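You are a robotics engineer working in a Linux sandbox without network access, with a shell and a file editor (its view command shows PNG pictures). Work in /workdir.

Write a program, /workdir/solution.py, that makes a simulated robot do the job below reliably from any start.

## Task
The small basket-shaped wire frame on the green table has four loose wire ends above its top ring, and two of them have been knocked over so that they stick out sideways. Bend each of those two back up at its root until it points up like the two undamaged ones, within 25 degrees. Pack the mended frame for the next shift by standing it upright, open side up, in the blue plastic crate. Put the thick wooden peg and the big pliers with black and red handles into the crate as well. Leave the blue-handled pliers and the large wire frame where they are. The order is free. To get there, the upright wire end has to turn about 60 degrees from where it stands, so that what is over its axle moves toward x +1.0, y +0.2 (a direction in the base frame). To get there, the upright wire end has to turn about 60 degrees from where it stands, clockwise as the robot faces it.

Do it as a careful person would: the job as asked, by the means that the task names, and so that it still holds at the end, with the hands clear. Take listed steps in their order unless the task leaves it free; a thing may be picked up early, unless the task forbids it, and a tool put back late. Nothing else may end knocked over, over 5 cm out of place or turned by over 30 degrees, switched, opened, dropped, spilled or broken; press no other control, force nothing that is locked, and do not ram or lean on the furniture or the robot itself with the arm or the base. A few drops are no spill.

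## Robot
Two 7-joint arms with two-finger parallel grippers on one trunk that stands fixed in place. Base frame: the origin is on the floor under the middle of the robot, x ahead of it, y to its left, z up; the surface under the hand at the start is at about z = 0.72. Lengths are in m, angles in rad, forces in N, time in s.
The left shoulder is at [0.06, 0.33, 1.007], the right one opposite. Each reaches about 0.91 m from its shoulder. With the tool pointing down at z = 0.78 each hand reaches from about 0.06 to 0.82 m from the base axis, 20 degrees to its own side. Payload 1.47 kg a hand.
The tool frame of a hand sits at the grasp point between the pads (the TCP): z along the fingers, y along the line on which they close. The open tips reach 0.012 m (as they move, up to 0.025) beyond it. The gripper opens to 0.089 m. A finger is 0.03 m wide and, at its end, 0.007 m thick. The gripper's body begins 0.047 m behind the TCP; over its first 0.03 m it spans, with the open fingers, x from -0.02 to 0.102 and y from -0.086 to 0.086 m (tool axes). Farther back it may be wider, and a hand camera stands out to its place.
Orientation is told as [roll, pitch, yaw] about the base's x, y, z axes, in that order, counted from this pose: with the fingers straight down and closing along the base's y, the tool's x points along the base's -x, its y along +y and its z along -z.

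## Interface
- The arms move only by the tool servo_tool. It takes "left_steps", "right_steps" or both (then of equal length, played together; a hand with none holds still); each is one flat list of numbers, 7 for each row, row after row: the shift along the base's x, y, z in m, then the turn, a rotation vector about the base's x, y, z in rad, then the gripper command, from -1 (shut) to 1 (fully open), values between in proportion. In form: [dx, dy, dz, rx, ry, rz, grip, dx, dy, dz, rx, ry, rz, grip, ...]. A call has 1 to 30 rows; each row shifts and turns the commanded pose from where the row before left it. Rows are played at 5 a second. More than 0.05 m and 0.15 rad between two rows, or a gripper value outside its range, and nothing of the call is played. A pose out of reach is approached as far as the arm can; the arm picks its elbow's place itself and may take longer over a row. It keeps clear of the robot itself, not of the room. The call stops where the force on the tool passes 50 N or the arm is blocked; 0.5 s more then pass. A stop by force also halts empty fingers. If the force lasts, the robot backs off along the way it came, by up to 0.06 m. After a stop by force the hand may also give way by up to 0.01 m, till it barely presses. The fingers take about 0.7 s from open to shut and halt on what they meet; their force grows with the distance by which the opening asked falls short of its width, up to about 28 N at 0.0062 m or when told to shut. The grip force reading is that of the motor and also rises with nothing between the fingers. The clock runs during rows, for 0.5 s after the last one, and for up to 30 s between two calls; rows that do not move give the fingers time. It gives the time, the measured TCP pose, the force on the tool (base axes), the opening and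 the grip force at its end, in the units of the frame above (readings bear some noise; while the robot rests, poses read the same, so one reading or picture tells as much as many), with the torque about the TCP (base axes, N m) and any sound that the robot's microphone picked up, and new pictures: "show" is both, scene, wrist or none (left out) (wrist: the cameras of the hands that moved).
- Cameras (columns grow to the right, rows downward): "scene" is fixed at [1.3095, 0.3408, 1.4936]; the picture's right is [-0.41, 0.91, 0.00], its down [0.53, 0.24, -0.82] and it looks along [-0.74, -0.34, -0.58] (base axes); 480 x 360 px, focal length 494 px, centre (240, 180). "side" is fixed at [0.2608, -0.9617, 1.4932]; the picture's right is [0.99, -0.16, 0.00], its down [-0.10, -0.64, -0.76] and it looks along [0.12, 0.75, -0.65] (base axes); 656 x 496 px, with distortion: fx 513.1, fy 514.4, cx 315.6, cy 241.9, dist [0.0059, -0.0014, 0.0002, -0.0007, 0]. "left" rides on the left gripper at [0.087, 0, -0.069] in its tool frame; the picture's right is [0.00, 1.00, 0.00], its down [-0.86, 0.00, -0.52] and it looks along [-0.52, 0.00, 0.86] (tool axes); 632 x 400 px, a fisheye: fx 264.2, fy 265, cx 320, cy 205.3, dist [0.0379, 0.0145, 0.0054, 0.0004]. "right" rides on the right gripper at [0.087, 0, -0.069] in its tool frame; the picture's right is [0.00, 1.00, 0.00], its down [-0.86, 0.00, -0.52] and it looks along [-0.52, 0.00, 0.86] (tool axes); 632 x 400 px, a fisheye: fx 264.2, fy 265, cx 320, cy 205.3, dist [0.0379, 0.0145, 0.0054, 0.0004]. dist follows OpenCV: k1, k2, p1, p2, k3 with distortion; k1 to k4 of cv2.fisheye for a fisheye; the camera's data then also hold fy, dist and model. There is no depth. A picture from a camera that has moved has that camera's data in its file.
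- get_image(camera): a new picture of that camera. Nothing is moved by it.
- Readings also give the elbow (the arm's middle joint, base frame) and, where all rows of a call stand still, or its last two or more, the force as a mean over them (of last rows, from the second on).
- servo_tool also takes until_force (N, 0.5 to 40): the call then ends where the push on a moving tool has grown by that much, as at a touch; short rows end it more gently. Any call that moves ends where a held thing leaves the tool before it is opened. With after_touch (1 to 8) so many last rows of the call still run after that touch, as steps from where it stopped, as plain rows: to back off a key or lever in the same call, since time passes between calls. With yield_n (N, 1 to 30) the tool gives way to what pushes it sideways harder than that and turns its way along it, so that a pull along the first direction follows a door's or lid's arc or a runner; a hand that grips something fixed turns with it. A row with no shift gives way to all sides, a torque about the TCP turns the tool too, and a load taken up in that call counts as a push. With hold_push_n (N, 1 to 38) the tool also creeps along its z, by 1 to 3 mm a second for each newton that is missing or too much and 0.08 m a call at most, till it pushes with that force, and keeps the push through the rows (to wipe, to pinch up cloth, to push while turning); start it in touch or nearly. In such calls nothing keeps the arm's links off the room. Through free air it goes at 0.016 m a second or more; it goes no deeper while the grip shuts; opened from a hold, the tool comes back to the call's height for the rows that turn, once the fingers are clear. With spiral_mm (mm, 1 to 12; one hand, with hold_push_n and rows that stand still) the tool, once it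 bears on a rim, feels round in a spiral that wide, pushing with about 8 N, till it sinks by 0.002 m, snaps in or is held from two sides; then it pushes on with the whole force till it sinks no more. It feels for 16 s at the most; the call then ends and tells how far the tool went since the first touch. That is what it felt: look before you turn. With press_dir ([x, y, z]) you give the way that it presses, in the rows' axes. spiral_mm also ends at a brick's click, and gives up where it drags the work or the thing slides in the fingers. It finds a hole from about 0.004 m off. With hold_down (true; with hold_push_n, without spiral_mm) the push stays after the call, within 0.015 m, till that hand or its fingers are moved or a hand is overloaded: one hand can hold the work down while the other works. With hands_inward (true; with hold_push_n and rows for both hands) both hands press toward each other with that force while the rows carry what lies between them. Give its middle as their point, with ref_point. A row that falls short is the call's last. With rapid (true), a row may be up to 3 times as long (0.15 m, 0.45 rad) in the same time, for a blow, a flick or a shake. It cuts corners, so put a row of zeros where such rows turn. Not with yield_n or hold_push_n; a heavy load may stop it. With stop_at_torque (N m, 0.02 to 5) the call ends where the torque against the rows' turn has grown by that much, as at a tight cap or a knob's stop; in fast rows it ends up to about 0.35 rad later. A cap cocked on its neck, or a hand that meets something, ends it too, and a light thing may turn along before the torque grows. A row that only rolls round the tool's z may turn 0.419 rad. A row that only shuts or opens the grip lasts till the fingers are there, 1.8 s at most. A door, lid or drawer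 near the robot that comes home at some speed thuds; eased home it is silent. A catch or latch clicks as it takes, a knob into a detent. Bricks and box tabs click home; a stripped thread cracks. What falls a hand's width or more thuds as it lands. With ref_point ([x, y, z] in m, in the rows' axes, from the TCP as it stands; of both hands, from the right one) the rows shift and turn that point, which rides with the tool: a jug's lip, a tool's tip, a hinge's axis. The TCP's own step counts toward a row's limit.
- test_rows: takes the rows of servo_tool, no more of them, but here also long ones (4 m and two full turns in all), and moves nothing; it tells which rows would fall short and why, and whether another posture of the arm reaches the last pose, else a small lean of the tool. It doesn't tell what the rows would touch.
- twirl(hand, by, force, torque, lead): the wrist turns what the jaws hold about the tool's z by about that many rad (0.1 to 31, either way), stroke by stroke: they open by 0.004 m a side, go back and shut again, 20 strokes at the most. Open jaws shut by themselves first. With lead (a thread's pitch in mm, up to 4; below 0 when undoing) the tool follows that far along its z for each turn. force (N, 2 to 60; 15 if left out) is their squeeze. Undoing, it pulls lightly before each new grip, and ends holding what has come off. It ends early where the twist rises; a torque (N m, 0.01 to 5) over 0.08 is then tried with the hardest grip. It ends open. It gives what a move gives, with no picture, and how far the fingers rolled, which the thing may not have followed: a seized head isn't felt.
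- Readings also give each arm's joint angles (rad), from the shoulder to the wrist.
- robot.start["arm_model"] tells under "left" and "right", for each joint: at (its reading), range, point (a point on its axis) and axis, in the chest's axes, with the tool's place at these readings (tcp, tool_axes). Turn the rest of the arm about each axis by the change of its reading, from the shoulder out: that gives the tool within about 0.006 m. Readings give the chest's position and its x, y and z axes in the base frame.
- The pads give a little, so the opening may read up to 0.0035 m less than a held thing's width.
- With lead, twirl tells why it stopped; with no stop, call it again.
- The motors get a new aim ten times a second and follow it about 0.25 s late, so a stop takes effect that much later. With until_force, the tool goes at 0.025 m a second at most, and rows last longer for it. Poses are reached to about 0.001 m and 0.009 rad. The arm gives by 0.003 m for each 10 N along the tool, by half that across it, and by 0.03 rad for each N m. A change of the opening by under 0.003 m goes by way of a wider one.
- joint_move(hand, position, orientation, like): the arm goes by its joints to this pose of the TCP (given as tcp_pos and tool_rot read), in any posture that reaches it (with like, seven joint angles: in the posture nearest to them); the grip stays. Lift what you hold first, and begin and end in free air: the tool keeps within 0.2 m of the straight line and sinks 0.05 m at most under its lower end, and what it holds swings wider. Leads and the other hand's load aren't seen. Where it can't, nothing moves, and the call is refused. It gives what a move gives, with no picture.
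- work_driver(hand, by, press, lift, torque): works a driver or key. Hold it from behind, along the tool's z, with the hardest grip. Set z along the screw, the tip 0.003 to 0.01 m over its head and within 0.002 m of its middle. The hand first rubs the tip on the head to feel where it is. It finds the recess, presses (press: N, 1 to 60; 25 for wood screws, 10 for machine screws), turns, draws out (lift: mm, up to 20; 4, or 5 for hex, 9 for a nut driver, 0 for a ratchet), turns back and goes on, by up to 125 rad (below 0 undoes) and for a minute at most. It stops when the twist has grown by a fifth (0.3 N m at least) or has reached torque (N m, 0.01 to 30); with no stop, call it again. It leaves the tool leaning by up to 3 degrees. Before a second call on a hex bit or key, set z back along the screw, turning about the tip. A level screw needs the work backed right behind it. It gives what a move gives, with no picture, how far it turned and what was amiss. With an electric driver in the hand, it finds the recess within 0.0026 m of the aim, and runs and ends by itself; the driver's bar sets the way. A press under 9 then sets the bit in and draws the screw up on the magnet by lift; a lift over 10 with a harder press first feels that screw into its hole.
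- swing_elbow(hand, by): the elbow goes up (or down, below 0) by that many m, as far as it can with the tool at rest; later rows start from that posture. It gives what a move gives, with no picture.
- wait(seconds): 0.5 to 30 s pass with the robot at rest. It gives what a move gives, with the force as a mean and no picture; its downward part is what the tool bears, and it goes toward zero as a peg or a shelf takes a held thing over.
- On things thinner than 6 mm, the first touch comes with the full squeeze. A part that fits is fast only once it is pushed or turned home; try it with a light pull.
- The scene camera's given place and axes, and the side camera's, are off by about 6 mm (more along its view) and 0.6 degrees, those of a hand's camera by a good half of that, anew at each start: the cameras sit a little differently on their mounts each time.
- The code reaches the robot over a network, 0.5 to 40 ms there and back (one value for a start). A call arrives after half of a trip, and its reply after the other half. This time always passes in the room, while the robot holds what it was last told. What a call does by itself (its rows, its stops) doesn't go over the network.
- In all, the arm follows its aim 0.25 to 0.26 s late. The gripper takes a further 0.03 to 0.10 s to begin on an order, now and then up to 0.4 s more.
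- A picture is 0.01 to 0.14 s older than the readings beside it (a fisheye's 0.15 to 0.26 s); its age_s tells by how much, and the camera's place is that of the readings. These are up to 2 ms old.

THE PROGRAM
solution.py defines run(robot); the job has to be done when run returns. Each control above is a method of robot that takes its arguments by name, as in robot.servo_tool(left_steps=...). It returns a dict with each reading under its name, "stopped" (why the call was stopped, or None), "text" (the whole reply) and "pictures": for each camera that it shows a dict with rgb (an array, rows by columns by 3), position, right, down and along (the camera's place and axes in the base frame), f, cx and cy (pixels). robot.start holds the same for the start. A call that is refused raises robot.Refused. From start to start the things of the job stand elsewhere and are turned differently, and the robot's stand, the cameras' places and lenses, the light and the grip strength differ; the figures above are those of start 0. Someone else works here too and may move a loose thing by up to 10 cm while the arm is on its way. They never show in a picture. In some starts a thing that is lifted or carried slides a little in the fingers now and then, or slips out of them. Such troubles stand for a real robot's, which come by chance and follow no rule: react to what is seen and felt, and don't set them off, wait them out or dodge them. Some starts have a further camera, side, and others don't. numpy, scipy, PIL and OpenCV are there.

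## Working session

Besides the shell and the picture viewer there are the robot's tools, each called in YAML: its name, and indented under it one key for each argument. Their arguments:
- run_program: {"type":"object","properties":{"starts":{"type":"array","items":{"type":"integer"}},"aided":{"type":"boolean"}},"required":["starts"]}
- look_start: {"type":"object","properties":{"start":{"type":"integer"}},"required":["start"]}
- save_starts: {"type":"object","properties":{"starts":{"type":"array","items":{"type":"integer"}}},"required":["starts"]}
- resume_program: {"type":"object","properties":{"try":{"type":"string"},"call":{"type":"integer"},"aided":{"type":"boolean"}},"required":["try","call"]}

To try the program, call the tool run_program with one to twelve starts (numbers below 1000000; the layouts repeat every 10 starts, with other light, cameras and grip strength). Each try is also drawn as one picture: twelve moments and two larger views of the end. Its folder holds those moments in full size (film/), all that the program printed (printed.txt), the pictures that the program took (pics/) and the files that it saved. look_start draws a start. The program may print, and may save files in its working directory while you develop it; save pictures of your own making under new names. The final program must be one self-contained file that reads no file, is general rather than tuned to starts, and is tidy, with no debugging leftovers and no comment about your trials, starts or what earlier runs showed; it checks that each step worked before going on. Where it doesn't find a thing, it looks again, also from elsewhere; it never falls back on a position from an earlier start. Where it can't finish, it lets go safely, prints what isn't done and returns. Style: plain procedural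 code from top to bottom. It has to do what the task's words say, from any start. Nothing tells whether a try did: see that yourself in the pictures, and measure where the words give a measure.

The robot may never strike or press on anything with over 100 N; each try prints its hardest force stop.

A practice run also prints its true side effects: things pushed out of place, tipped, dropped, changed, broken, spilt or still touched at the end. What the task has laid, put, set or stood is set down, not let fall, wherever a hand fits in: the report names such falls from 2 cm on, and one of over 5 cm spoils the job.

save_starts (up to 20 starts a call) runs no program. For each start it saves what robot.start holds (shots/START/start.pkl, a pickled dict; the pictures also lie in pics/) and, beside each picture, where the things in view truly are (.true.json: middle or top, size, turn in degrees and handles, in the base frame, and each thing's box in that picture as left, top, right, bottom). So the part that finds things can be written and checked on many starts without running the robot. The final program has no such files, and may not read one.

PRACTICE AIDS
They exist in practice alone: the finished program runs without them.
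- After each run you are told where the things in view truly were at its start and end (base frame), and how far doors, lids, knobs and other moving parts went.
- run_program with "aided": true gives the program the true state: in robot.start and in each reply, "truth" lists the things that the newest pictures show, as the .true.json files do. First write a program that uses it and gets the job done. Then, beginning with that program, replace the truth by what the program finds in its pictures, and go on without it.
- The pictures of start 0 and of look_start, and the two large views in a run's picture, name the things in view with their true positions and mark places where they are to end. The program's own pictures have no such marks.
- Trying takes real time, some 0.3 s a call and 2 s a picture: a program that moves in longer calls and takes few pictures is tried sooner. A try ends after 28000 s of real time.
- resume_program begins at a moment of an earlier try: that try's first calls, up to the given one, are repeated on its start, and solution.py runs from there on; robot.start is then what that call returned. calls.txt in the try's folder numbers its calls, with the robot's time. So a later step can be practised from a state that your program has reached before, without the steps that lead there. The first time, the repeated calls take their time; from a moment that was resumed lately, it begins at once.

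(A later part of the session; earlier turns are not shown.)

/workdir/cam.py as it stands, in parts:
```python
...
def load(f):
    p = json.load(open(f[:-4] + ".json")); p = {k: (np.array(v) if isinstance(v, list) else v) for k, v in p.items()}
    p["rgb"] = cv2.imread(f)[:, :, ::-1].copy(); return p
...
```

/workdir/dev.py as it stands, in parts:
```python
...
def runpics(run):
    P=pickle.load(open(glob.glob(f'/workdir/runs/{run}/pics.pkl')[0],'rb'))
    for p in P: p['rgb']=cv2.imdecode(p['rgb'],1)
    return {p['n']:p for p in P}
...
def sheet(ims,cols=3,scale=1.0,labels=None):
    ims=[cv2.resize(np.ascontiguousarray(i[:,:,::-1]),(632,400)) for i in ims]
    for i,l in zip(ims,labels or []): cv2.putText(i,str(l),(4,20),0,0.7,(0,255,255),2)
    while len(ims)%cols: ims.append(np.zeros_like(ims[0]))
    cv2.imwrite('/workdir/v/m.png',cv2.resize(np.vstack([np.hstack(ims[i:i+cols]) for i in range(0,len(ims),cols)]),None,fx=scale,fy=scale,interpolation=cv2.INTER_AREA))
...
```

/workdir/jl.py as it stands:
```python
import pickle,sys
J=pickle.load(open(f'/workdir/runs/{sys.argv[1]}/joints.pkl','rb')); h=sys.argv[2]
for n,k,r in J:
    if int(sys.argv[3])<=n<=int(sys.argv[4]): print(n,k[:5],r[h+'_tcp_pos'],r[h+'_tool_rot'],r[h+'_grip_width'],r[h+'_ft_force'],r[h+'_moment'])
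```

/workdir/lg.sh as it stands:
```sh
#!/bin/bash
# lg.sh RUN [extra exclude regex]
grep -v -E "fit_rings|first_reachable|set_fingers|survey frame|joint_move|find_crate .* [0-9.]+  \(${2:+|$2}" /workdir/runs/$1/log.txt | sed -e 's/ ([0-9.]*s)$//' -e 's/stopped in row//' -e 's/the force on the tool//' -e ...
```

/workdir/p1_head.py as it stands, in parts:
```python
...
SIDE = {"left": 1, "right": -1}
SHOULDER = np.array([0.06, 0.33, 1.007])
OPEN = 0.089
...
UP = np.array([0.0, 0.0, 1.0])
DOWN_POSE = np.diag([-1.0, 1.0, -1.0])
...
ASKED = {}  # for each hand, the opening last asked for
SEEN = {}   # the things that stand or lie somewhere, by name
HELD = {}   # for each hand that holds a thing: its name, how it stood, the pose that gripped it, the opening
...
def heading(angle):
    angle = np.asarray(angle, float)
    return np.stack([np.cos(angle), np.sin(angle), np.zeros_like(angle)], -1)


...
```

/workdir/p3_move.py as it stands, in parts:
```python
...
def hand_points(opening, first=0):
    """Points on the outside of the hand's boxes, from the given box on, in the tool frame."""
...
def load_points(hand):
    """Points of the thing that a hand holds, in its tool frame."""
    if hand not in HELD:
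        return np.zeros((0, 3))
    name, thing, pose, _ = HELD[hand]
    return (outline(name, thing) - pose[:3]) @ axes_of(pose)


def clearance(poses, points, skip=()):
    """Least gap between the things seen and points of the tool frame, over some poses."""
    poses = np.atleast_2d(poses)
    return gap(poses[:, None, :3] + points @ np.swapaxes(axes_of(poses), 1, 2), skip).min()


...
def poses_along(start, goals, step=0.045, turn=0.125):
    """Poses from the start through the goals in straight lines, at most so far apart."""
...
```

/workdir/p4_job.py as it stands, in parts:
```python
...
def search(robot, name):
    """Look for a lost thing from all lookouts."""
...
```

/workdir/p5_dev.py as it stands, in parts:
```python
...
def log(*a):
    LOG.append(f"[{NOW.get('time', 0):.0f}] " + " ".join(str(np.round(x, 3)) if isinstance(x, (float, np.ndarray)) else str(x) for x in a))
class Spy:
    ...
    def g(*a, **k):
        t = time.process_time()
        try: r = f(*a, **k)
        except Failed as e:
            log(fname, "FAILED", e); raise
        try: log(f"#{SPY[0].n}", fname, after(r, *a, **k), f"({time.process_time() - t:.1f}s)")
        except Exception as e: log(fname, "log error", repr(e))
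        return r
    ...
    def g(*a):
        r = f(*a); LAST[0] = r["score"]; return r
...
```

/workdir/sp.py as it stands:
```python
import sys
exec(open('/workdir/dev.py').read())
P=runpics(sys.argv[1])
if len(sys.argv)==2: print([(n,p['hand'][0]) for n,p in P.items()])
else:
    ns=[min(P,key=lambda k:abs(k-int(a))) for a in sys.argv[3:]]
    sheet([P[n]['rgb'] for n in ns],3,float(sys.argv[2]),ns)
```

View /workdir/runs/027_start32/film.png

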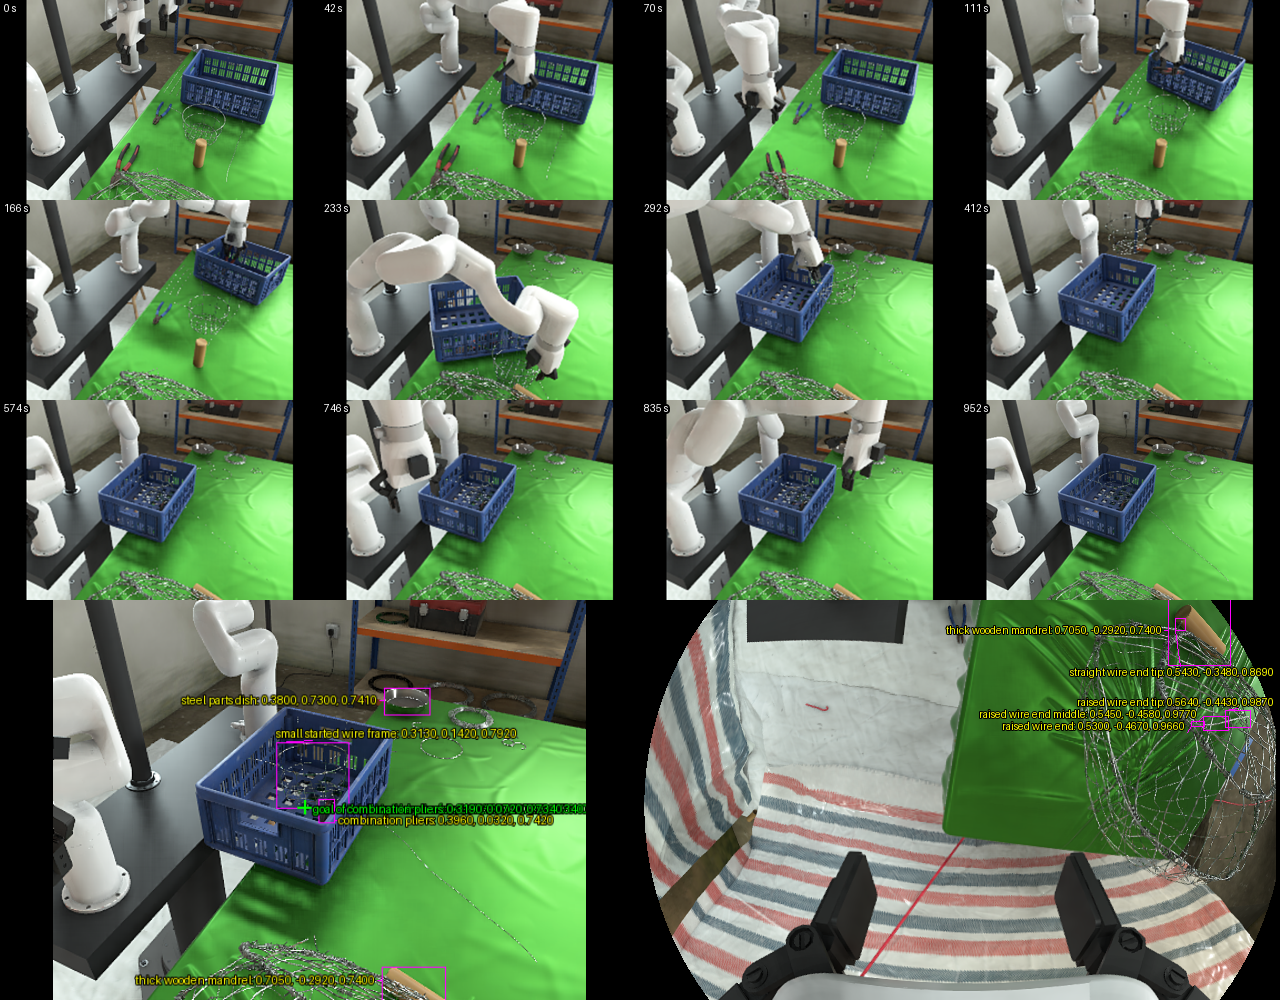

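```bash
cd /workdir && ls runs/027_start32/film; python3 jl.py 027_start32 left 52 92; python3 sp.py 027_start32; python3 - <<'E'
exec(open('/workdir/dev.py').read())
P=runpics('027_start32')
import glob
fs=sorted(glob.glob('runs/027_start32/film/*'))
ims=[cv2.imread(f)[:,:,::-1] for f in fs[3:5]]
ns=[n for n in P if 52<n<84][:4]
sheet(ims+[P[n]['rgb'] for n in ns],3,1.0,['f3','f4']+ns)
E
```

```text
00_0s.png
01_42s.png
02_70s.png
03_111s.png
04_166s.png
05_233s.png
06_292s.png
07_412s.png
08_574s.png
09_746s.png
10_835s.png
11_952s.png
53 servo [0.393, -0.211, 1.0008] [-0.002, -0.003, -1.573] 0.0889 [-0.7, -0.3, 0.4] [-0.03, -0.02, -0.01]
54 servo [0.4148, -0.2495, 1.0008] [-0.002, 0.009, 1.262] 0.0889 [-0.1, -0.2, 1.6] [-0.03, -0.01, 0.03]
55 servo [0.415, -0.2504, 1.0001] [-0.006, 0.007, 1.017] 0.0889 [0.9, -0.3, 0.6] [-0.01, -0.01, 0.0]
56 servo [0.4293, -0.2749, 0.8304] [0.0, 0.002, -0.834] 0.0889 [-1.2, 0.1, 0.2] [-0.01, 0.01, 0.02]
57 wait [0.4293, -0.2751, 0.8308] [0.0, 0.0, -0.833] 0.0889 [-0.1, 0.7, -0.2] [-0.02, 0.03, 0.0]
59 servo [0.4293, -0.2751, 0.8307] [0.0, 0.0, -0.833] 0.0858 [-0.6, -0.1, -1.3] [-0.01, 0.03, 0.01]
60 servo [0.4295, -0.2733, 0.7697] [-0.002, 0.002, -0.833] 0.0858 [0.1, 0.1, 0.4] [0.01, -0.01, -0.01]
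61 servo [0.4284, -0.2741, 0.7407] [-0.002, 0.0, -0.833] 0.0858 [-0.1, 0.0, -0.4] [-0.01, 0.0, -0.01]
62 wait [0.4284, -0.2741, 0.7409] [0.0, 0.0, -0.833] 0.0858 [-0.6, 0.0, 0.2] [-0.01, -0.03, -0.01]
64 servo [0.4278, -0.2749, 0.7412] [0.005, -0.002, -0.834] 0.0616 [-0.8, -0.6, 1.9] [0.1, 0.06, -0.01]
65 servo [0.4304, -0.2726, 0.7784] [-0.004, 0.003, -0.834] 0.0616 [-0.2, -0.8, -3.4] [0.06, 0.07, -0.05]
67 servo [0.5452, 0.1821, 0.9437] [0.006, 0.005, 1.094] 0.0616 [-0.3, -1.4, -2.9] [-0.12, 0.0, -0.13]
68 servo [0.5728, 0.295, 0.9854] [0.012, 0.009, 1.581] 0.061 [-0.9, -2.8, -3.2] [-0.34, 0.16, 0.05]
69 wait [0.5729, 0.2949, 0.9854] [0.01, 0.009, 1.581] 0.061 [-0.3, -2.6, -4.4] [-0.37, 0.1, 0.05]
72 servo [0.6326, 0.3076, 1.1003] [-0.004, -0.017, 1.585] 0.061 [0.0, -1.0, -3.7] [0.03, 0.04, 0.01]
73 wait [0.6326, 0.3078, 1.1005] [-0.004, -0.017, 1.585] 0.061 [-0.3, 1.1, -3.6] [0.0, -0.03, 0.02]
76 servo [0.633, 0.3076, 1.0991] [-0.007, 0.007, -2.501] 0.061 [0.3, 0.5, -3.1] [0.01, -0.01, -0.02]
77 servo [0.6316, 0.3082, 1.1008] [-0.002, 0.005, -1.562] 0.061 [-0.4, -0.8, -2.9] [0.01, 0.0, -0.03]
78 wait [0.6316, 0.3081, 1.1004] [-0.002, 0.005, -1.562] 0.061 [-0.3, 0.1, -3.0] [-0.03, 0.02, -0.02]
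81 servo [0.6153, 0.4906, 1.1] [0.002, -0.002, -2.927] 0.061 [-0.4, 0.2, -2.5] [-0.02, 0.01, 0.01]
82 wait [0.6151, 0.4904, 1.0998] [0.0, -0.003, -2.927] 0.061 [0.7, -0.3, -3.2] [-0.02, -0.02, 0.0]
85 servo [0.5905, 0.5249, 0.9876] [0.011, 0.0, -1.897] 0.061 [0.4, -0.6, -3.4] [-0.03, 0.03, 0.0]
86 wait [0.5907, 0.5244, 0.9876] [0.011, 0.0, -1.899] 0.061 [0.1, -0.2, -2.6] [-0.01, 0.0, -0.03]
88 servo [0.591, 0.5242, 0.8738] [0.011, -0.001, -1.899] 0.061 [0.7, 0.0, -3.9] [-0.01, -0.02, 0.0]
89 servo [0.5905, 0.5239, 0.9514] [0.004, -0.007, -1.897] 0.061 [-0.7, 0.1, -2.9] [0.01, -0.03, -0.02]
91 servo [0.5901, 0.5256, 0.9851] [0.009, 0.0, -1.899] 0.061 [-1.2, 0.1, -3.9] [-0.01, 0.03, -0.01]
92 wait [0.59, 0.5256, 0.9847] [0.009, 0.0, -1.897] 0.061 [0.8, -0.3, -3.0] [-0.02, 0.0, 0.0]
[(4, 'l'), (8, 'r'), (13, 'l'), (17, 'l'), (21, 'l'), (25, 'l'), (29, 'l'), (33, 'l'), (38, 'l'), (47, 'l'), (51, 'l'), (58, 'l'), (63, 'l'), (70, 'l'), (74, 'l'), (79, 'l'), (83, 'l'), (87, 'l'), (93, 'l'), (99, 'l'), (105, 'l'), (118, 'l'), (122, 'l'), (128, 'r'), (132, 'r'), (137, 'r'), (142, 'r'), (222, 'l'), (226, 'l'), (230, 'l'), (235, 'l'), (243, 'l'), (247, 'l'), (252, 'l'), (256, 'l'), (262, 'l'), (272, 'l'), (276, 'l'), (280, 'l'), (283, 'l'), (286, 'l'), (289, 'l'), (292, 'l'), (295, 'l'), (298, 'l'), (302, 'r'), (307, 'r'), (310, 'r'), (313, 'r'), (316, 'r'), (319, 'r'), (324, 'l'), (328, 'l'), (333, 'l'), (337, 'l'), (343, 'r'), (349, 'r'), (353, 'r'), (357, 'r'), (364, 'l'), (370, 'l'), (374, 'l'), (379, 'r'), (384, 'l'), (388, 'l'), (392, 'l'), (396, 'l'), (399, 'l'), (402, 'l'), (405, 'l'), (408, 'l'), (411, 'l'), (415, 'r'), (418, 'r'), (421, 'r'), (424, 'r'), (427, 'r'), (430, 'r'), (435, 'l'), (439, 'l'), (443, 'l'), (446, 'l'), (451, 'l'), (454, 'l'), (457, 'l'), (460, 'l'),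 (463, 'l'), (467, 'r'), (470, 'r'), (473, 'r'), (476, 'r'), (479, 'r'), (482, 'r'), (487, 'l'), (491, 'l'), (495, 'l'), (498, 'l'), (501, 'l'), (504, 'l'), (507, 'l'), (510, 'l'), (513, 'l'), (517, 'r'), (520, 'r'), (523, 'r'), (526, 'r'), (529, 'r'), (532, 'r'), (536, 'r'), (540, 'r'), (544, 'r'), (548, 'r'), (553, 'l'), (558, 'r'), (563, 'l'), (567, 'l'), (571, 'l'), (577, 'l'), (580, 'l'), (583, 'l'), (586, 'l'), (589, 'l'), (592, 'l'), (596, 'r'), (599, 'r'), (602, 'r'), (605, 'r'), (608, 'r'), (611, 'r')]
```

View /workdir/v/m.png

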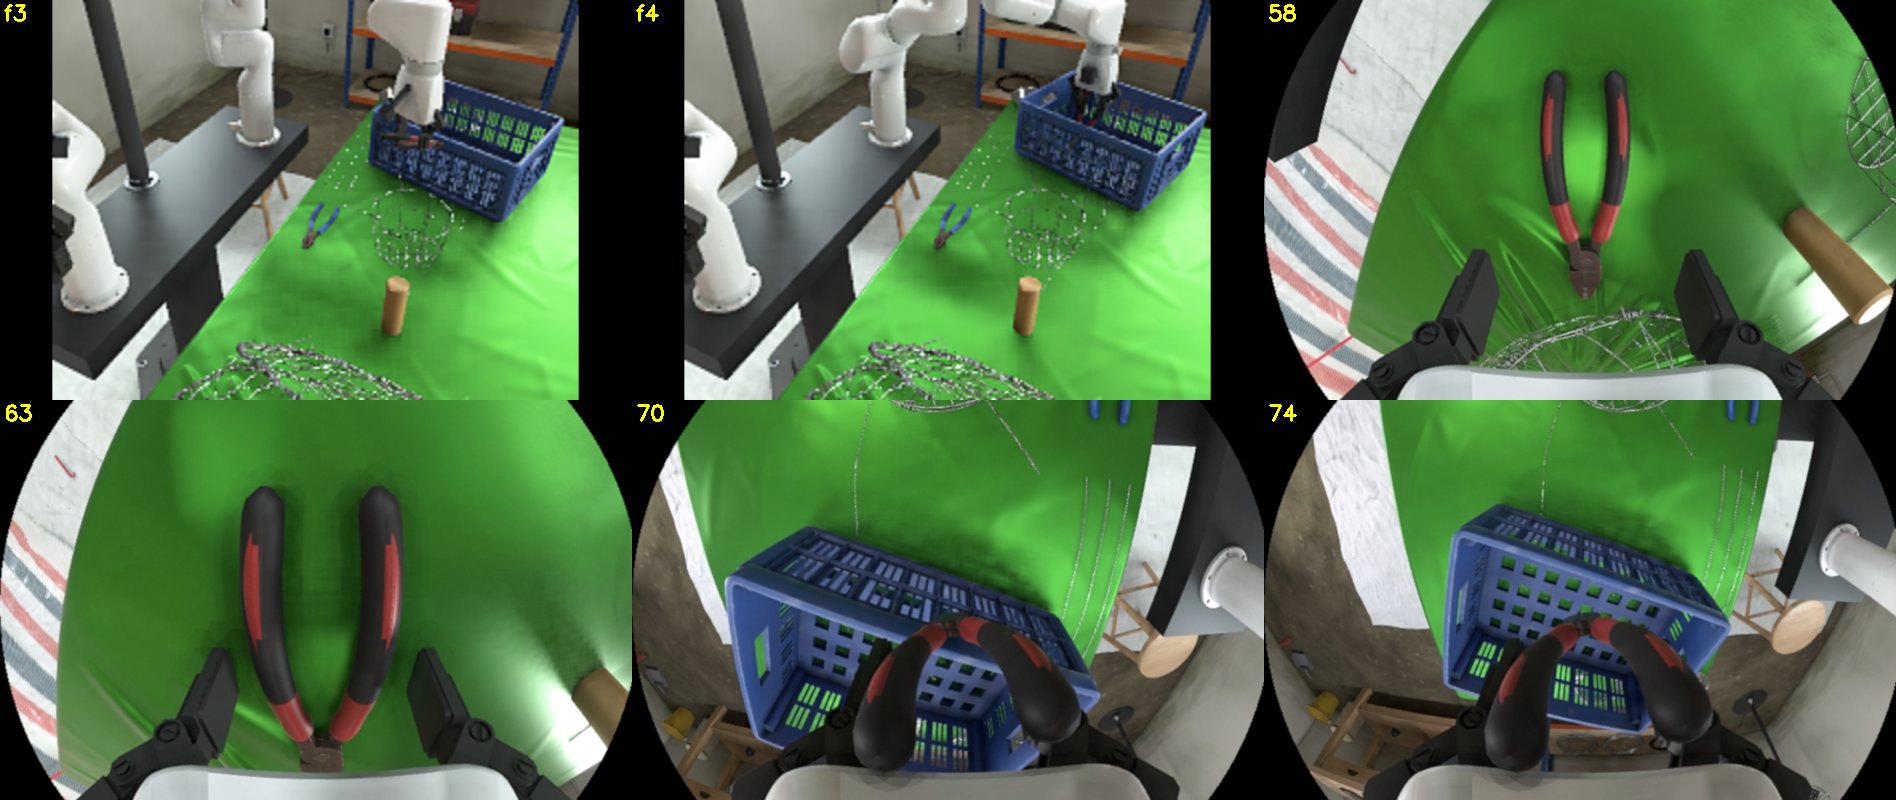

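```bash
cd /workdir && cat > t22.py <<'E'
exec(open('/workdir/dev.py').read())
P=runpics('027_start32')
p=P[70]; SEEN.update(p['seen']); HELD.update(p['held']); ASKED.update(left=0,right=OPEN)
print({k:np.round(v['at'],3) for k,v in SEEN.items()})
start=np.array([0.4304,-0.2726,0.7784,-0.834,0,0]); goal=np.array([0.5728,0.295,0.9854,1.581,0,0])
pts=np.vstack([hand_points(0),load_points('left')])
for n in SEEN:
    sk=set(SEEN)-{n}
    print(n, round(clearance([start],pts,sk),3), round(clearance([goal],pts,sk),3), round(clearance(poses_along(start,[goal],.02),pts,sk),3))
E
python3 t22.py; sed -n 1,3p runs/027_start32/log.txt | cut -c1-100; grep survey runs/027_start*/log.txt | sed 's/:.*big frame/ big frame/'
```

```text
{'frame': array([0.59, 0.  , 0.72]), 'peg': array([ 0.619, -0.152,  0.72 ]), 'crate': array([0.631, 0.306, 0.72 ]), 'big frame': array([ 0.617, -0.492,  0.72 ])}
frame 0.159 0.12 0.002
peg 0.144 0.363 0.012
crate 0.346 0.074 -0.006
big frame -0.027 0.492 -0.027
[6] #4 fit_rings [0.592 0.001 0.711] 0.88 (0.1s)
[6] #4 find_crate [0.635 0.31  0.72 ] 0.96  (0.3s)
[20] #10 first_reachable left [0.63 0.31 1.1  1.56 0.   0.  ]  room 0.227 spare 0.045 merit 0.050 of
runs/027_start31/log.txt big frame [ 0.67  -0.448  0.72 ] yaw 0 sc 0.50 (6.6s)
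runs/027_start32/log.txt big frame [ 0.617 -0.492  0.72 ] yaw 0 sc 0.60 (6.5s)
runs/027_start33/log.txt big frame [ 0.575 -0.499  0.72 ] yaw 0 sc 0.43 (6.6s)
runs/027_start34/log.txt big frame [ 0.569 -0.501  0.72 ] yaw 0 sc 0.59 (11.1s)
runs/027_start35/log.txt big frame [ 0.666 -0.534  0.72 ] yaw 0 sc 0.65 (6.6s)
runs/027_start36/log.txt big frame [ 0.568 -0.465  0.72 ] yaw 0 sc 0.56 (6.7s)
runs/027_start37/log.txt big frame [ 0.624 -0.498  0.72 ] yaw 0 sc 0.57 (6.7s)
runs/027_start38/log.txt:[100] survey FAILED the peg could not be measured
runs/027_start39/log.txt big frame [ 0.629 -0.495  0.72 ] yaw 0 sc 0.59 (6.6s)
runs/027_start40/log.txt big frame [ 0.671 -0.534  0.72 ] yaw 0 sc 0.64 (6.7s)
```

```bash
cd /workdir && W=230 ./lg.sh 027_start33 'confirm|find_crate|pliers_shown|set_fingers' | tail -22; tail -12 runs/027_start33/calls.txt; python3 - <<'E'
import pickle
J=pickle.load(open('/workdir/runs/027_start33/joints.pkl','rb'))
for n,k,r in J[-14:]: print(n,k[:5],r['left_tcp_pos'],r['left_tool_rot'],r['left_joint angles'],r['left_elbow'],r['left_ft_force'])
E
```

```text
[56] #36 locate pliers [ 0.305 -0.54 ] yaw 297 sc 0.86 spread 0
[56] #37 plan_grasp right one handle [ 0.28 -0.53 0.74 -4.12 0. 0. ] room 0.036
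[77] #49 pick pliers right w 0.0173 gf 23.2 F [-0.6, -0.4, -4.4] M [0.01, 0.08, 0.01]
[84] #52 carry right w 0.0173 gf 23.1 F [0.0, 0.1, -3.6] M [0.09, 0.0, 0.01]
[84] call 53 23 (right hand): touch [0.4014, -0.1909, 0.7453] {F: [-0.3, 0.0, -2.6] g: 23.3}
[93] #57 put right w 0.0885 gf 0.1 F [1.3, -0.1, 1.0] M [0.02, -0.02, 0.0]
[113] #67 locate pliers [ 0.412 -0.222 ] yaw 238 sc 0.88 spread 0
[120] #70 plan_grasp left both handles [ 0.42 -0.21 0.74 4.15 0. 0. ] room 0.047
[138] #80 pick pliers left w 0.0616 gf 22.6 F [-0.2, -0.1, -3.9] M [0.0, -0.02, 0.04]
[151] #85 carry left w 0.0616 gf 22.5 F [-0.5, -0.5, -3.0] M [0.05, 0.01, -0.03]
[160] call 89 23 (left hand): touch [0.5204, 0.3174, 0.7548] {F: [-0.5, 0.8, -2.1] g: 22.5}
[170] #93 put left w 0.0889 gf 0.1 F [0.2, 0.0, -0.2] M [-0.02, -0.02, -0.01]
[172] #97 locate pliers [0.518 0.3 0.733] yaw 271 sc 0.86 spread 0
[182] #105 locate frame [0.542 0.002] yaw 14 sc 0.96 leans [ 4 65 67 4] sure 0.23
[182] #105 bending_spots 12 [(array([ 0.51, -0.06, 0.72]), (1.0471975511965974), (0.009340570697063228))]
[182] #106 plan_grasp left ring [ 0.47 0.05 0.81 1.03 -0.07 -0.12] room 0.014
[203] #116 pick frame left w 0.0053 gf 20.5 F [0.0, 0.2, -0.3] M [0.02, 0.08, 0.0]
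[208] #119 carry left w 0.0053 gf 21.1 F [-0.2, 0.2, -1.0] M [-0.06, 0.06, -0.01]
[208] call 120 26 (left hand): touch [0.4385, -0.0983, 0.8028] {F: [0.3, 0.0, -0.7] g: 21.1}
[218] #124 put left w 0.0888 gf 0.0 F [0.5, -0.8, -0.1] M [0.0, -0.01, -0.02]
[225] #132 locate frame [ 0.516 -0.054 ] yaw 74 sc 0.93 leans [ 4 66 65 4] sure 0.36
[248] #146 bend 1
137 233.2 s get_image
138 234.4 s servo_tool
139 238.6 s servo_tool
140 239.6 s wait
141 239.6 s get_image
142 240.9 s servo_tool
143 243.5 s servo_tool
144 244.6 s servo_tool
145 246.9 s servo_tool
146 248.0 s servo_tool
147 249.1 s servo_tool
148 254.5 s joint_move
130 servo [0.5607, -0.0318, 0.9764] [0.001, 0.0, -2.628] [1.025, 0.581, -0.581, 1.306, 0.316, 1.344, 0.963] [0.1883, 0.1769, 1.2284] [-0.6, -0.1, -0.8]
131 wait [0.5606, -0.0322, 0.9765] [0.002, 0.0, -2.632] [1.025, 0.581, -0.579, 1.304, 0.314, 1.344, 0.962] [0.1883, 0.1769, 1.2284] [-0.8, -0.2, -1.2]
134 servo [0.3615, 0.0257, 0.9769] [-0.836, -0.232, 0.444] [1.052, -0.49, -0.457, 2.885, -0.534, -0.134, -1.691] [0.033, 0.4263, 1.2889] [-0.1, 0.4, -0.2]
135 servo [0.3642, 0.0247, 0.886] [-0.836, -0.231, 0.443] [0.939, -0.042, -0.358, 2.925, -0.435, -0.616, -1.754] [0.0971, 0.3093, 1.3037] [0.3, 0.7, 0.7]
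136 wait [0.3642, 0.0247, 0.8862] [-0.836, -0.232, 0.445] [0.941, -0.044, -0.358, 2.927, -0.429, -0.618, -1.758] [0.0933, 0.3098, 1.3041] [0.9, 0.6, -0.4]
138 servo [0.365, 0.0244, 0.8853] [-0.838, -0.241, 0.443] [0.942, -0.035, -0.353, 2.927, -0.412, -0.628, -1.775] [0.0977, 0.3092, 1.3038] [0.6, 0.7, -0.1]
139 servo [0.3948, -0.0205, 0.8378] [-0.838, -0.232, 0.445] [0.958, 0.309, -0.295, 2.723, -0.356, -0.77, -1.712] [0.1511, 0.2252, 1.2707] [-0.2, -0.5, 0.1]
140 wait [0.3948, -0.0205, 0.8376] [-0.836, -0.232, 0.443] [0.958, 0.309, -0.295, 2.723, -0.356, -0.77, -1.712] [0.1511, 0.2252, 1.2707] [0.0, -0.2, 0.3]
142 servo [0.3947, -0.0205, 0.8374] [-0.836, -0.231, 0.443] [0.958, 0.309, -0.295, 2.723, -0.356, -0.768, -1.712] [0.1511, 0.2252, 1.2707] [-0.4, -0.7, -0.2]
143 servo [0.4309, -0.0327, 0.8658] [-0.007, 0.599, 0.63] [0.628, 1.08, -0.283, 0.897, -2.368, -1.534, 0.918] [0.2993, 0.1764, 1.0993] [-1.0, 0.1, 0.6]
144 servo [0.4305, -0.0312, 0.8642] [-0.007, 0.599, 0.63] [0.628, 1.075, -0.281, 0.911, -2.368, -1.527, 0.909] [0.2953, 0.176, 1.1032] [0.5, 0.1, -1.0]
145 servo [0.4533, -0.0112, 0.9099] [-0.005, 0.597, 0.632] [0.377, 1.204, 0.494, 0.534, -3.035, -1.649, 1.246] [0.3206, 0.2, 1.071] [-0.3, 0.1, -0.6]
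146 servo [0.4527, -0.0112, 0.9099] [-0.005, 0.597, 0.632] [0.37, 1.189, 0.494, 0.564, -3.033, -1.635, 1.244] [0.3228, 0.2023, 1.074] [0.7, -0.2, 0.2]
147 servo [0.4524, -0.0115, 0.9429] [-0.173, 0.489, 0.304] [0.391, 1.107, 0.492, 0.578, -3.079, -1.648, 1.005] [0.3108, 0.1981, 1.0957] [-0.2, 0.6, 0.8]
```

```bash
cd /workdir && cat > t23.py <<'E'
exec(open('/workdir/dev.py').read())
import sys,re
def wristgeo(hand,tcp,along):
    arm=tcp-0.247*along-SHOULDER*(1,SIDE[hand],1)
    out=arm-arm@along*along; w=arm-0.076*out/np.linalg.norm(out); d=np.linalg.norm(w)
    pitch=np.arcsin(w[2]/d)-np.arccos(np.clip((d*d+.3512**2-.2977**2)/(2*d*.3512),-1,1))-0.222
    h=heading(np.arctan2(w[1],w[0])); n=h*np.sin(pitch)-UP*np.cos(pitch); s=np.cross(UP,h)
    return along@n, along@s, d
for run in sorted(glob.glob('runs/02[67]_start*')):
    J=pickle.load(open(run+'/joints.pkl','rb')); L=open(run+'/log.txt').read().split('\n')
    lab=None
    for l in L:
        m=re.search(r'first_reachable (\w+) \[.*\] \[(.*)\] room',l)
        if m: hand,lab=m[1],m[2]
        m=re.search(r'#(\d+) bend (\d)',l)
        if m:
            n=int(m[1]); R={k:r for k,_,r in J}
            s=f"{run[-2:]} {hand[0]} {lab:10s}"
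            for k in (n-4,n-3,n):
                r=R[k]; al=(Rotation.from_euler('xyz',r[hand+'_tool_rot']).as_matrix()@DOWN_POSE)[:,2]
                j=r[hand+'_joint angles']; g=wristgeo(hand,np.array(r[hand+'_tcp_pos']),al)
                s+=f" | J3 {j[2]:5.2f} J5 {j[4]:5.2f} J6 {j[5]:5.2f} ez {r[hand+'_elbow'][2]:.2f} n {g[0]:5.2f} s {g[1]:5.2f}"
            print(s)
E
python3 t23.py; W=200 ./lg.sh 027_start36 'find_crate|pliers_shown|set_fingers' | sed -n '/bending_spots/,$p' | cut -c1-150 | head -50
```

```text
11 l 90.  0.    | J3 -0.78 J5 -0.38 J6 -1.30 ez 1.17 n -0.87 s -0.09 | J3  0.83 J5 -0.52 J6  1.03 ez 1.22 n  0.80 s -0.01 | J3  0.90 J5 -0.46 J6  1.19 ez 1.24 n  0.90 s -0.00
11 l -52.  35.  | J3  1.08 J5 -0.20 J6  0.89 ez 1.08 n  0.51 s -0.74 | J3  0.36 J5 -1.07 J6  0.43 ez 1.22 n  0.18 s  0.25 | J3  0.45 J5 -0.92 J6  0.48 ez 1.26 n  0.27 s  0.27
12 l 52. 35.    | J3 -1.25 J5  2.30 J6  0.55 ez 1.23 n -0.56 s -0.10 | J3 -0.94 J5  1.12 J6  1.60 ez 1.18 n  0.79 s -0.53 | J3 -0.97 J5  1.07 J6  1.76 ez 1.19 n  0.85 s -0.50
12 l -52.  35.  | J3 -0.97 J5  1.84 J6  0.95 ez 1.23 n -0.15 s -0.55 | J3 -1.35 J5  0.85 J6  0.73 ez 1.11 n  0.41 s  0.54 | J3 -1.50 J5  0.78 J6  0.87 ez 1.13 n  0.53 s  0.55
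31 l 52. 35.    | J3 -0.17 J5  0.04 J6 -0.59 ez 1.25 n -0.56 s  0.05 | J3  0.97 J5 -0.11 J6  1.06 ez 1.17 n  0.75 s -0.55 | J3  0.98 J5 -0.07 J6  1.24 ez 1.18 n  0.82 s -0.54
31 l -52.  35.  | J3  1.01 J5 -0.11 J6 -0.18 ez 1.19 n -0.27 s -0.48 | J3 -0.29 J5 -0.62 J6  0.78 ez 1.23 n  0.51 s  0.55 | J3 -0.27 J5 -0.61 J6  0.93 ez 1.26 n  0.61 s  0.56
33 l 52. 35.    | J3 -0.29 J5 -0.36 J6 -0.77 ez 1.27 n -0.67 s -0.10 | J3 -0.28 J5 -2.37 J6 -1.53 ez 1.10 n  0.78 s -0.51 | J3  0.49 J5 -3.03 J6 -1.64 ez 1.07 n  0.83 s -0.50
34 r 52. 35.    | J3 -2.16 J5 -0.07 J6  1.20 ez 1.09 n  0.69 s  0.70 | J3 -2.62 J5 -1.08 J6  0.16 ez 1.25 n  0.00 s -0.02 | J3 -2.19 J5 -0.84 J6  0.22 ez 1.28 n  0.11 s -0.02
34 l 70. 20.    | J3 -0.64 J5 -0.50 J6  1.22 ez 1.14 n  0.58 s  0.80 | J3 -0.26 J5  0.18 J6  0.40 ez 1.27 n  0.39 s  0.00 | J3 -0.29 J5  0.08 J6  0.56 ez 1.29 n  0.53 s -0.00
35 l 52. 35.    | J3 -0.41 J5 -0.57 J6  0.99 ez 1.11 n  0.52 s  0.73 | J3  0.36 J5  0.18 J6  0.33 ez 1.20 n  0.28 s -0.27 | J3  0.43 J5  0.24 J6  0.40 ez 1.24 n  0.35 s -0.30
35 l 90.  0.    | J3  0.34 J5 -2.74 J6  0.63 ez 1.26 n -0.80 s  0.13 | J3  0.47 J5 -0.33 J6  1.06 ez 1.21 n  0.86 s -0.00 | J3  0.48 J5 -0.29 J6  1.25 ez 1.22 n  0.94 s  0.00
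36 l 52. 35.    | J3 -1.60 J5  0.85 J6 -0.52 ez 1.15 n -0.45 s -0.47 | J3 -2.02 J5 -0.27 J6  1.35 ez 1.17 n  0.89 s -0.41 | J3 -1.91 J5 -0.34 J6  1.59 ez 1.16 n  0.92 s -0.39
36 l -70.  20.  | J3 -0.76 J5 -0.34 J6 -1.16 ez 1.22 n -0.87 s -0.05 | J3 -0.36 J5 -0.29 J6  0.87 ez 1.26 n  0.71 s  0.34 | J3 -0.33 J5 -0.29 J6  1.07 ez 1.28 n  0.82 s  0.33
37 r 52. 35.    | J3 -1.78 J5  0.67 J6 -0.37 ez 1.18 n -0.39 s  0.46 | J3 -2.17 J5 -1.23 J6  1.15 ez 1.24 n  0.48 s -0.56 | J3 -1.98 J5 -1.11 J6  1.29 ez 1.26 n  0.61 s -0.56
37 l 52. 35.    | J3 -0.47 J5 -0.46 J6 -0.68 ez 1.26 n -0.59 s -0.09 | J3  1.19 J5 -0.33 J6  1.14 ez 1.16 n  0.78 s -0.52 | J3  1.22 J5 -0.28 J6  1.33 ez 1.17 n  0.85 s -0.51
38 r 70. 20.    | J3 -2.17 J5 -0.79 J6 -0.56 ez 1.19 n -0.55 s  0.61 | J3 -1.29 J5 -0.19 J6  0.58 ez 1.29 n  0.51 s -0.31 | J3 -1.95 J5 -0.07 J6  0.79 ez 1.29 n  0.68 s -0.32
38 l 52. 35.    | J3  1.42 J5 -2.34 J6  0.57 ez 1.16 n -0.61 s -0.09 | J3  1.42 J5 -0.60 J6  1.20 ez 1.11 n  0.77 s -0.52 | J3  1.50 J5 -0.54 J6  1.37 ez 1.13 n  0.84 s -0.50
39 l 90.  0.    | J3 -0.76 J5 -0.32 J6 -1.20 ez 1.18 n -0.87 s -0.05 | J3  0.65 J5 -0.41 J6  0.99 ez 1.23 n  0.80 s  0.01 | J3  0.69 J5 -0.34 J6  1.16 ez 1.25 n  0.90 s  0.00
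39 l -52.  35.  | J3  0.50 J5  0.64 J6  0.79 ez 1.17 n  0.39 s -0.73 | J3 -0.44 J5 -0.28 J6  0.30 ez 1.22 n  0.24 s  0.31 | J3 -0.53 J5 -0.37 J6  0.40 ez 1.26 n  0.32 s  0.35
40 r 70. 20.    | J3 -1.78 J5  0.24 J6 -0.64 ez 1.11 n -0.68 s  0.47 | J3 -2.08 J5 -0.81 J6  0.84 ez 1.28 n  0.55 s -0.33 | J3 -1.86 J5 -0.44 J6  0.90 ez 1.30 n  0.71 s -0.34
40 l 90.  0.    | J3 -0.61 J5  0.10 J6 -0.88 ez 1.19 n -0.78 s  0.11 | J3  0.02 J5 -0.01 J6  1.09 ez 1.20 n  0.89 s  0.00 | J3  0.01 J5 -0.01 J6  1.28 ez 1.21 n  0.96 s  0.00
[125] #82 bending_spots 12 [(array([ 0.41, -0.14, 0.72]), (-1.0471975511965965), (0.02679323209746352))]
[125] #83 plan_grasp left ring [ 0.47 0.09 0.81 1.01 -0.07 -0.12] room 0.013
[131] #86 confirm frame [-0.001 -0.002] sc 0.94
[140] #91 confirm frame [-0.001 -0. ] sc 0.81
[145] #93 pick frame left w 0.0023 gf 16.9 F [-0.2, 0.2, -1.7] M [0.02, 0.07, 0.0]
[151] #97 carry left w 0.0023 gf 17.2 F [0.9, 0.3, -0.4] M [0.1, 0.01, 0.01]
[151] call 98 24 (left hand): touch [0.4154, -0.057, 0.8021] {F: [0.2, -0.7, 0.2] g: 17.0}
[161] #102 put left w 0.089 gf 0.1 F [0.2, -0.3, -0.2] M [0.0, -0.01, 0.0]
[170] #110 locate frame [ 0.413 -0.143 ] yaw 43 sc 0.88 leans [63 67 3 4] sure 0.15
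[173] #114 confirm frame [ 0.002 -0. ] sc 0.95
[179] #118 confirm frame [ 0.001 -0. ] sc 0.90
[186] #123 bend 1
[199] #133 locate frame [ 0.411 -0.14 ] yaw 44 sc 0.93 leans [63 -3 8 4] sure 0.20
[207] #139 confirm frame [-0. -0.003] sc 0.41
[213] confirm FAILED the picture no longer shows the frame in place
[213] bend FAILED the picture no longer shows the frame in place
[225] #153 locate frame [ 0.41 -0.14 0.72] yaw 44 sc 0.94 leans [63 -3 6 4] sure 0.17
[232] #158 confirm frame [ 0. -0.003] sc 0.44
[238] confirm FAILED the picture no longer shows the frame in place
[238] bend FAILED the picture no longer shows the frame in place
[250] #172 locate frame [ 0.411 -0.14 ] yaw 44 sc 0.94 leans [64 -3 8 4] sure 0.18
[258] #177 confirm frame [-0. -0.003] sc 0.41
[265] confirm FAILED the picture no longer shows the frame in place
[265] bend FAILED the picture no longer shows the frame in place
[277] #191 locate frame [ 0.411 -0.14 ] yaw 44 sc 0.94 leans [63 -3 8 4] sure 0.22
[284] #196 confirm frame [-0. -0.003] sc 0.41
[291] confirm FAILED the picture no longer shows the frame in place
[291] bend FAILED the picture no longer shows the frame in place
[303] #210 locate frame [ 0.41 -0.14 0.72] yaw 44 sc 0.93 leans [64 -5 6 4] sure 0.12
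[303] #211 plan_grasp left ring [ 0.41 -0.06 0.81 -0.02 -0.14 0. ] room 0.018
[314] #216 confirm frame [-0.002 -0.002] sc 0.95
[321] #221 confirm frame [-0.001 -0.001] sc 0.91
[326] #223 pick frame left w 0.005 gf 18.5 F [-0.5, 0.0, -0.4] M [0.09, -0.01, -0.03]
[337] #227 carry left w 0.005 gf 18.9 F [0.2, 0.5, -0.5] M [0.02, 0.05, -0.01]
[345] call 231 24 (left hand): touch [0.5683, 0.3564, 0.8195] {F: [0.5, 0.2, 0.0] g: 18.6}
[355] #235 put left w 0.0886 gf 0.1 F [-0.6, 0.3, -0.3] M [0.0, 0.02, -0.01]
[366] #247 locate frame [0.654 0.358 0.733] yaw 44 sc 0.81 leans [ 3 66 5 4] sure 0.21
[371] #251 locate peg [ 0.569 -0.101 ] yaw 0 sc 0.94 standing
[371] #252 plan_grasp left straight [ 0.57 -0.1 0.81 4.71 0. 0. ] room 0.115
[373] #255 confirm peg [ 0.001 -0.002] sc 0.95
[385] #260 pick peg left w 0.0398 gf 19.6 F [0.8, -0.1, -1.3] M [0.0, 0.02, -0.01]
[398] #264 carry left w 0.0398 gf 18.8 F [-0.4, -0.1, -1.4] M [-0.01, 0.02, 0.02]
[408] call 268 23 (left hand): touch [0.4495, 0.3954, 0.8245] {F: [0.4, -0.2, 0.4] g: 19.0}
[418] #272 put left w 0.0889 gf 0.0 F [0.4, 0.1, 0.1] M [-0.02, -0.01, 0.0]
[425] #278 locate peg [0.454 0.396 0.733] yaw 0 sc 0.94 standing
[428] #282 locate pliers [0.526 0.348 0.733] yaw 269 sc 0.85 spread 0
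[432] #286 locate peg [0.454 0.396 0.733] yaw 0 sc 0.95 standing
[445] #298 locate frame [0.654 0.355 0.733] yaw 44 sc 0.89 leans [-6 65 4 4] sure 0.22
[457] #310 locate frame [0.654 0.358 0.733] yaw 44 sc 0.80 leans [ 2 66 6 4] sure 0.13
[457] #310 bending_spots 12 [(array([ 0.49, -0.1 , 0.72]), (-1.7453292519943293), (0.009724838235757604))]
```

```bash
cd /workdir && W=200 ./lg.sh 027_start36 'find_crate|pliers_shown|set_fingers' | sed -n '/^\[457\] #310 bending/,$p' | cut -c1-150 | head -24; grep -E "fit_rings|first_reach" runs/027_start36/log.txt | sed -n '/#133/,/#153/p' | cut -c1-150; head -30 runs/027_start38/log.txt | cut -c1-130 | grep -v first_reach; python3 - <<'E'
exec(open('/workdir/dev.py').read())
P=runpics('027_start36'); Q=runpics('027_start38')
ns=[n for n in P if 134<n<146]; ms=[n for n in Q if 25<n<50][:4]
sheet([P[n]['rgb'] for n in ns]+[Q[n]['rgb'] for n in ms],3,1.0,ns+ms)
E
```

```text
[457] #310 bending_spots 12 [(array([ 0.49, -0.1 , 0.72]), (-1.7453292519943293), (0.009724838235757604))]
[457] #311 plan_grasp left ring [ 0.57 0.36 0.82 4.69 -0. -0.14] room 0.008
[461] #314 confirm frame [-0.001 0.001] sc 0.91
[469] #319 confirm frame [-0. 0.] sc 0.86
[473] #321 pick frame left w 0.0051 gf 18.1 F [-0.7, -0.6, -1.0] M [0.0, 0.1, 0.01]
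[485] #325 carry left w 0.0024 gf 17.3 F [0.1, 0.2, -1.6] M [0.04, 0.08, 0.0]
[485] call 326 25 (left hand): touch [0.4123, -0.0696, 0.8018] {F: [0.3, -1.0, 0.9] g: 16.5}
[494] #330 put left w 0.0887 gf 0.2 F [-0.6, 0.4, -0.2] M [0.04, -0.01, 0.02]
[504] #338 locate frame [ 0.493 -0.103 ] yaw 23 sc 0.94 leans [ 4 64 4 4] sure 0.28
[509] bend FAILED the left hand fell short
[518] #352 locate frame [ 0.491 -0.105 ] yaw 23 sc 0.95 leans [ 4 64 4 4] sure 0.32
[528] #358 confirm frame [-0. -0.] sc 0.92
[533] #362 confirm frame [ 0. -0.] sc 0.90
[540] #367 bend 1
[547] #375 locate frame [ 0.492 -0.104 ] yaw 21 sc 0.95 leans [4 4 4 4] sure 0.30
[554] #383 locate frame [ 0.492 -0.103 ] yaw 21 sc 0.93 leans [4 4 4 4] sure 0.19
[554] #384 plan_grasp left ring [ 0.42 -0.07 0.81 1.15 -0.06 -0.13] room 0.009
[556] #387 confirm frame [ 0.001 -0.001] sc 0.96
[564] #392 confirm frame [0. 0.] sc 0.82
[568] #394 pick frame left w 0.0048 gf 18.4 F [0.1, -0.3, -0.6] M [0.03, 0.1, 0.01]
[579] #398 carry left w 0.0056 gf 18.5 F [0.0, -0.8, -0.7] M [0.01, 0.11, -0.02]
[588] call 402 18 (left hand): touch [0.5673, 0.3562, 0.827] {F: [0.0, 0.5, 0.8] g: 18.6}
[596] #406 put left w 0.0889 gf 0.0 F [0.7, 0.2, 0.5] M [0.02, 0.02, -0.01]
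[609] #418 locate frame [0.654 0.357 0.733] yaw 44 sc 0.81 leans [-5 3 5 5] sure 0.15
[199] #133 fit_rings [ 0.408 -0.139  0.719] 0.93 (0.1s)
[199] #134 first_reachable left [ 0.47 -0.08  0.94  2.34 -0.01  0.01] [90.  0.] room 0.031 spare 0.045 merit 0.019 of 3 (0.0s)
[207] #139 fit_rings [ 0.41  -0.146  0.717] 0.41 (0.1s)
[213] #143 fit_rings [ 0.411 -0.145  0.719] 0.38 (0.1s)
[217] #146 first_reachable left [ 0.46 -0.14  0.98  3.12  0.    0.  ]  room 0.062 spare 0.062 merit 0.050 of 117 (0.0s)
[221] #149 fit_rings [ 0.413 -0.14   0.718] 0.86 (0.1s)
[221] #150 first_reachable left [ 0.41 -0.09  0.98  4.69  0.    0.  ]  room 0.067 spare 0.072 merit 0.050 of 117 (0.0s)
[225] #153 fit_rings [ 0.408 -0.139  0.719] 0.94 (0.1s)
[6] #4 fit_rings [ 0.543 -0.004  0.721] 0.94 (0.0s)
[6] #4 find_crate [0.585 0.31  0.72 ] 0.96  (0.3s)
[28] #13 find_crate [0.584 0.307 0.72 ] 0.97  (0.2s)
[36] #17 find_crate [0.579 0.304 0.72 ] 0.97  (0.3s)
[36] #17 locate_crate crate [0.582 0.305 0.72 ] yaw 0 sc 0.97 (0.8s)
[39] #21 fit_rings [0.538 0.    0.72 ] 0.93 (0.0s)
[44] #25 fit_rings [0.541 0.003 0.72 ] 0.95 (0.1s)
[44] #25 locate frame [0.539 0.002 0.72 ] yaw 13 sc 0.95 leans [ 4 65 68  6] sure 0.19 (0.5s)
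[76]   joint_move [0.342, 0.342, 0.415, 1.14, -0.133, 1.689, -2.424] from [3.012, -0.59, -1.847, 1.122, -0.581, 1.796, -2.175] [0.
[100] locate FAILED the peg could not be measured
[100] survey FAILED the peg could not be measured
[118] #65 locate pliers [ 0.308 -0.621  0.72 ] yaw 237 sc 0.89 spread 0 (1.5s)
[118] #66 plan_grasp right both handles [ 0.32 -0.61  0.74 -5.29  0.    0.  ] room 0.012 (0.0s)
[121] #69 confirm pliers [-0.001  0.001] sc 0.91 (0.8s)
[123] #70 set_fingers 0.086 right w 0.0858 gf 0.1 F [0.2, 0.5, -0.2] M [0.02, 0.02, -0.01] (0.0s)
[130] #74 pliers_shown 0.91 (0.0s)
[130]   call 75 stopped in row 3 (right hand): the held thing left the tool; the commanded pose is no [0.3178, -0.6036, 0.7407] {'
[132] #75 set_fingers 0.000 right w 0.0616 gf 0.8 F [-0.1, -0.2, 0.0] M [-0.01, 0.01, -0.01] (0.0s)
```

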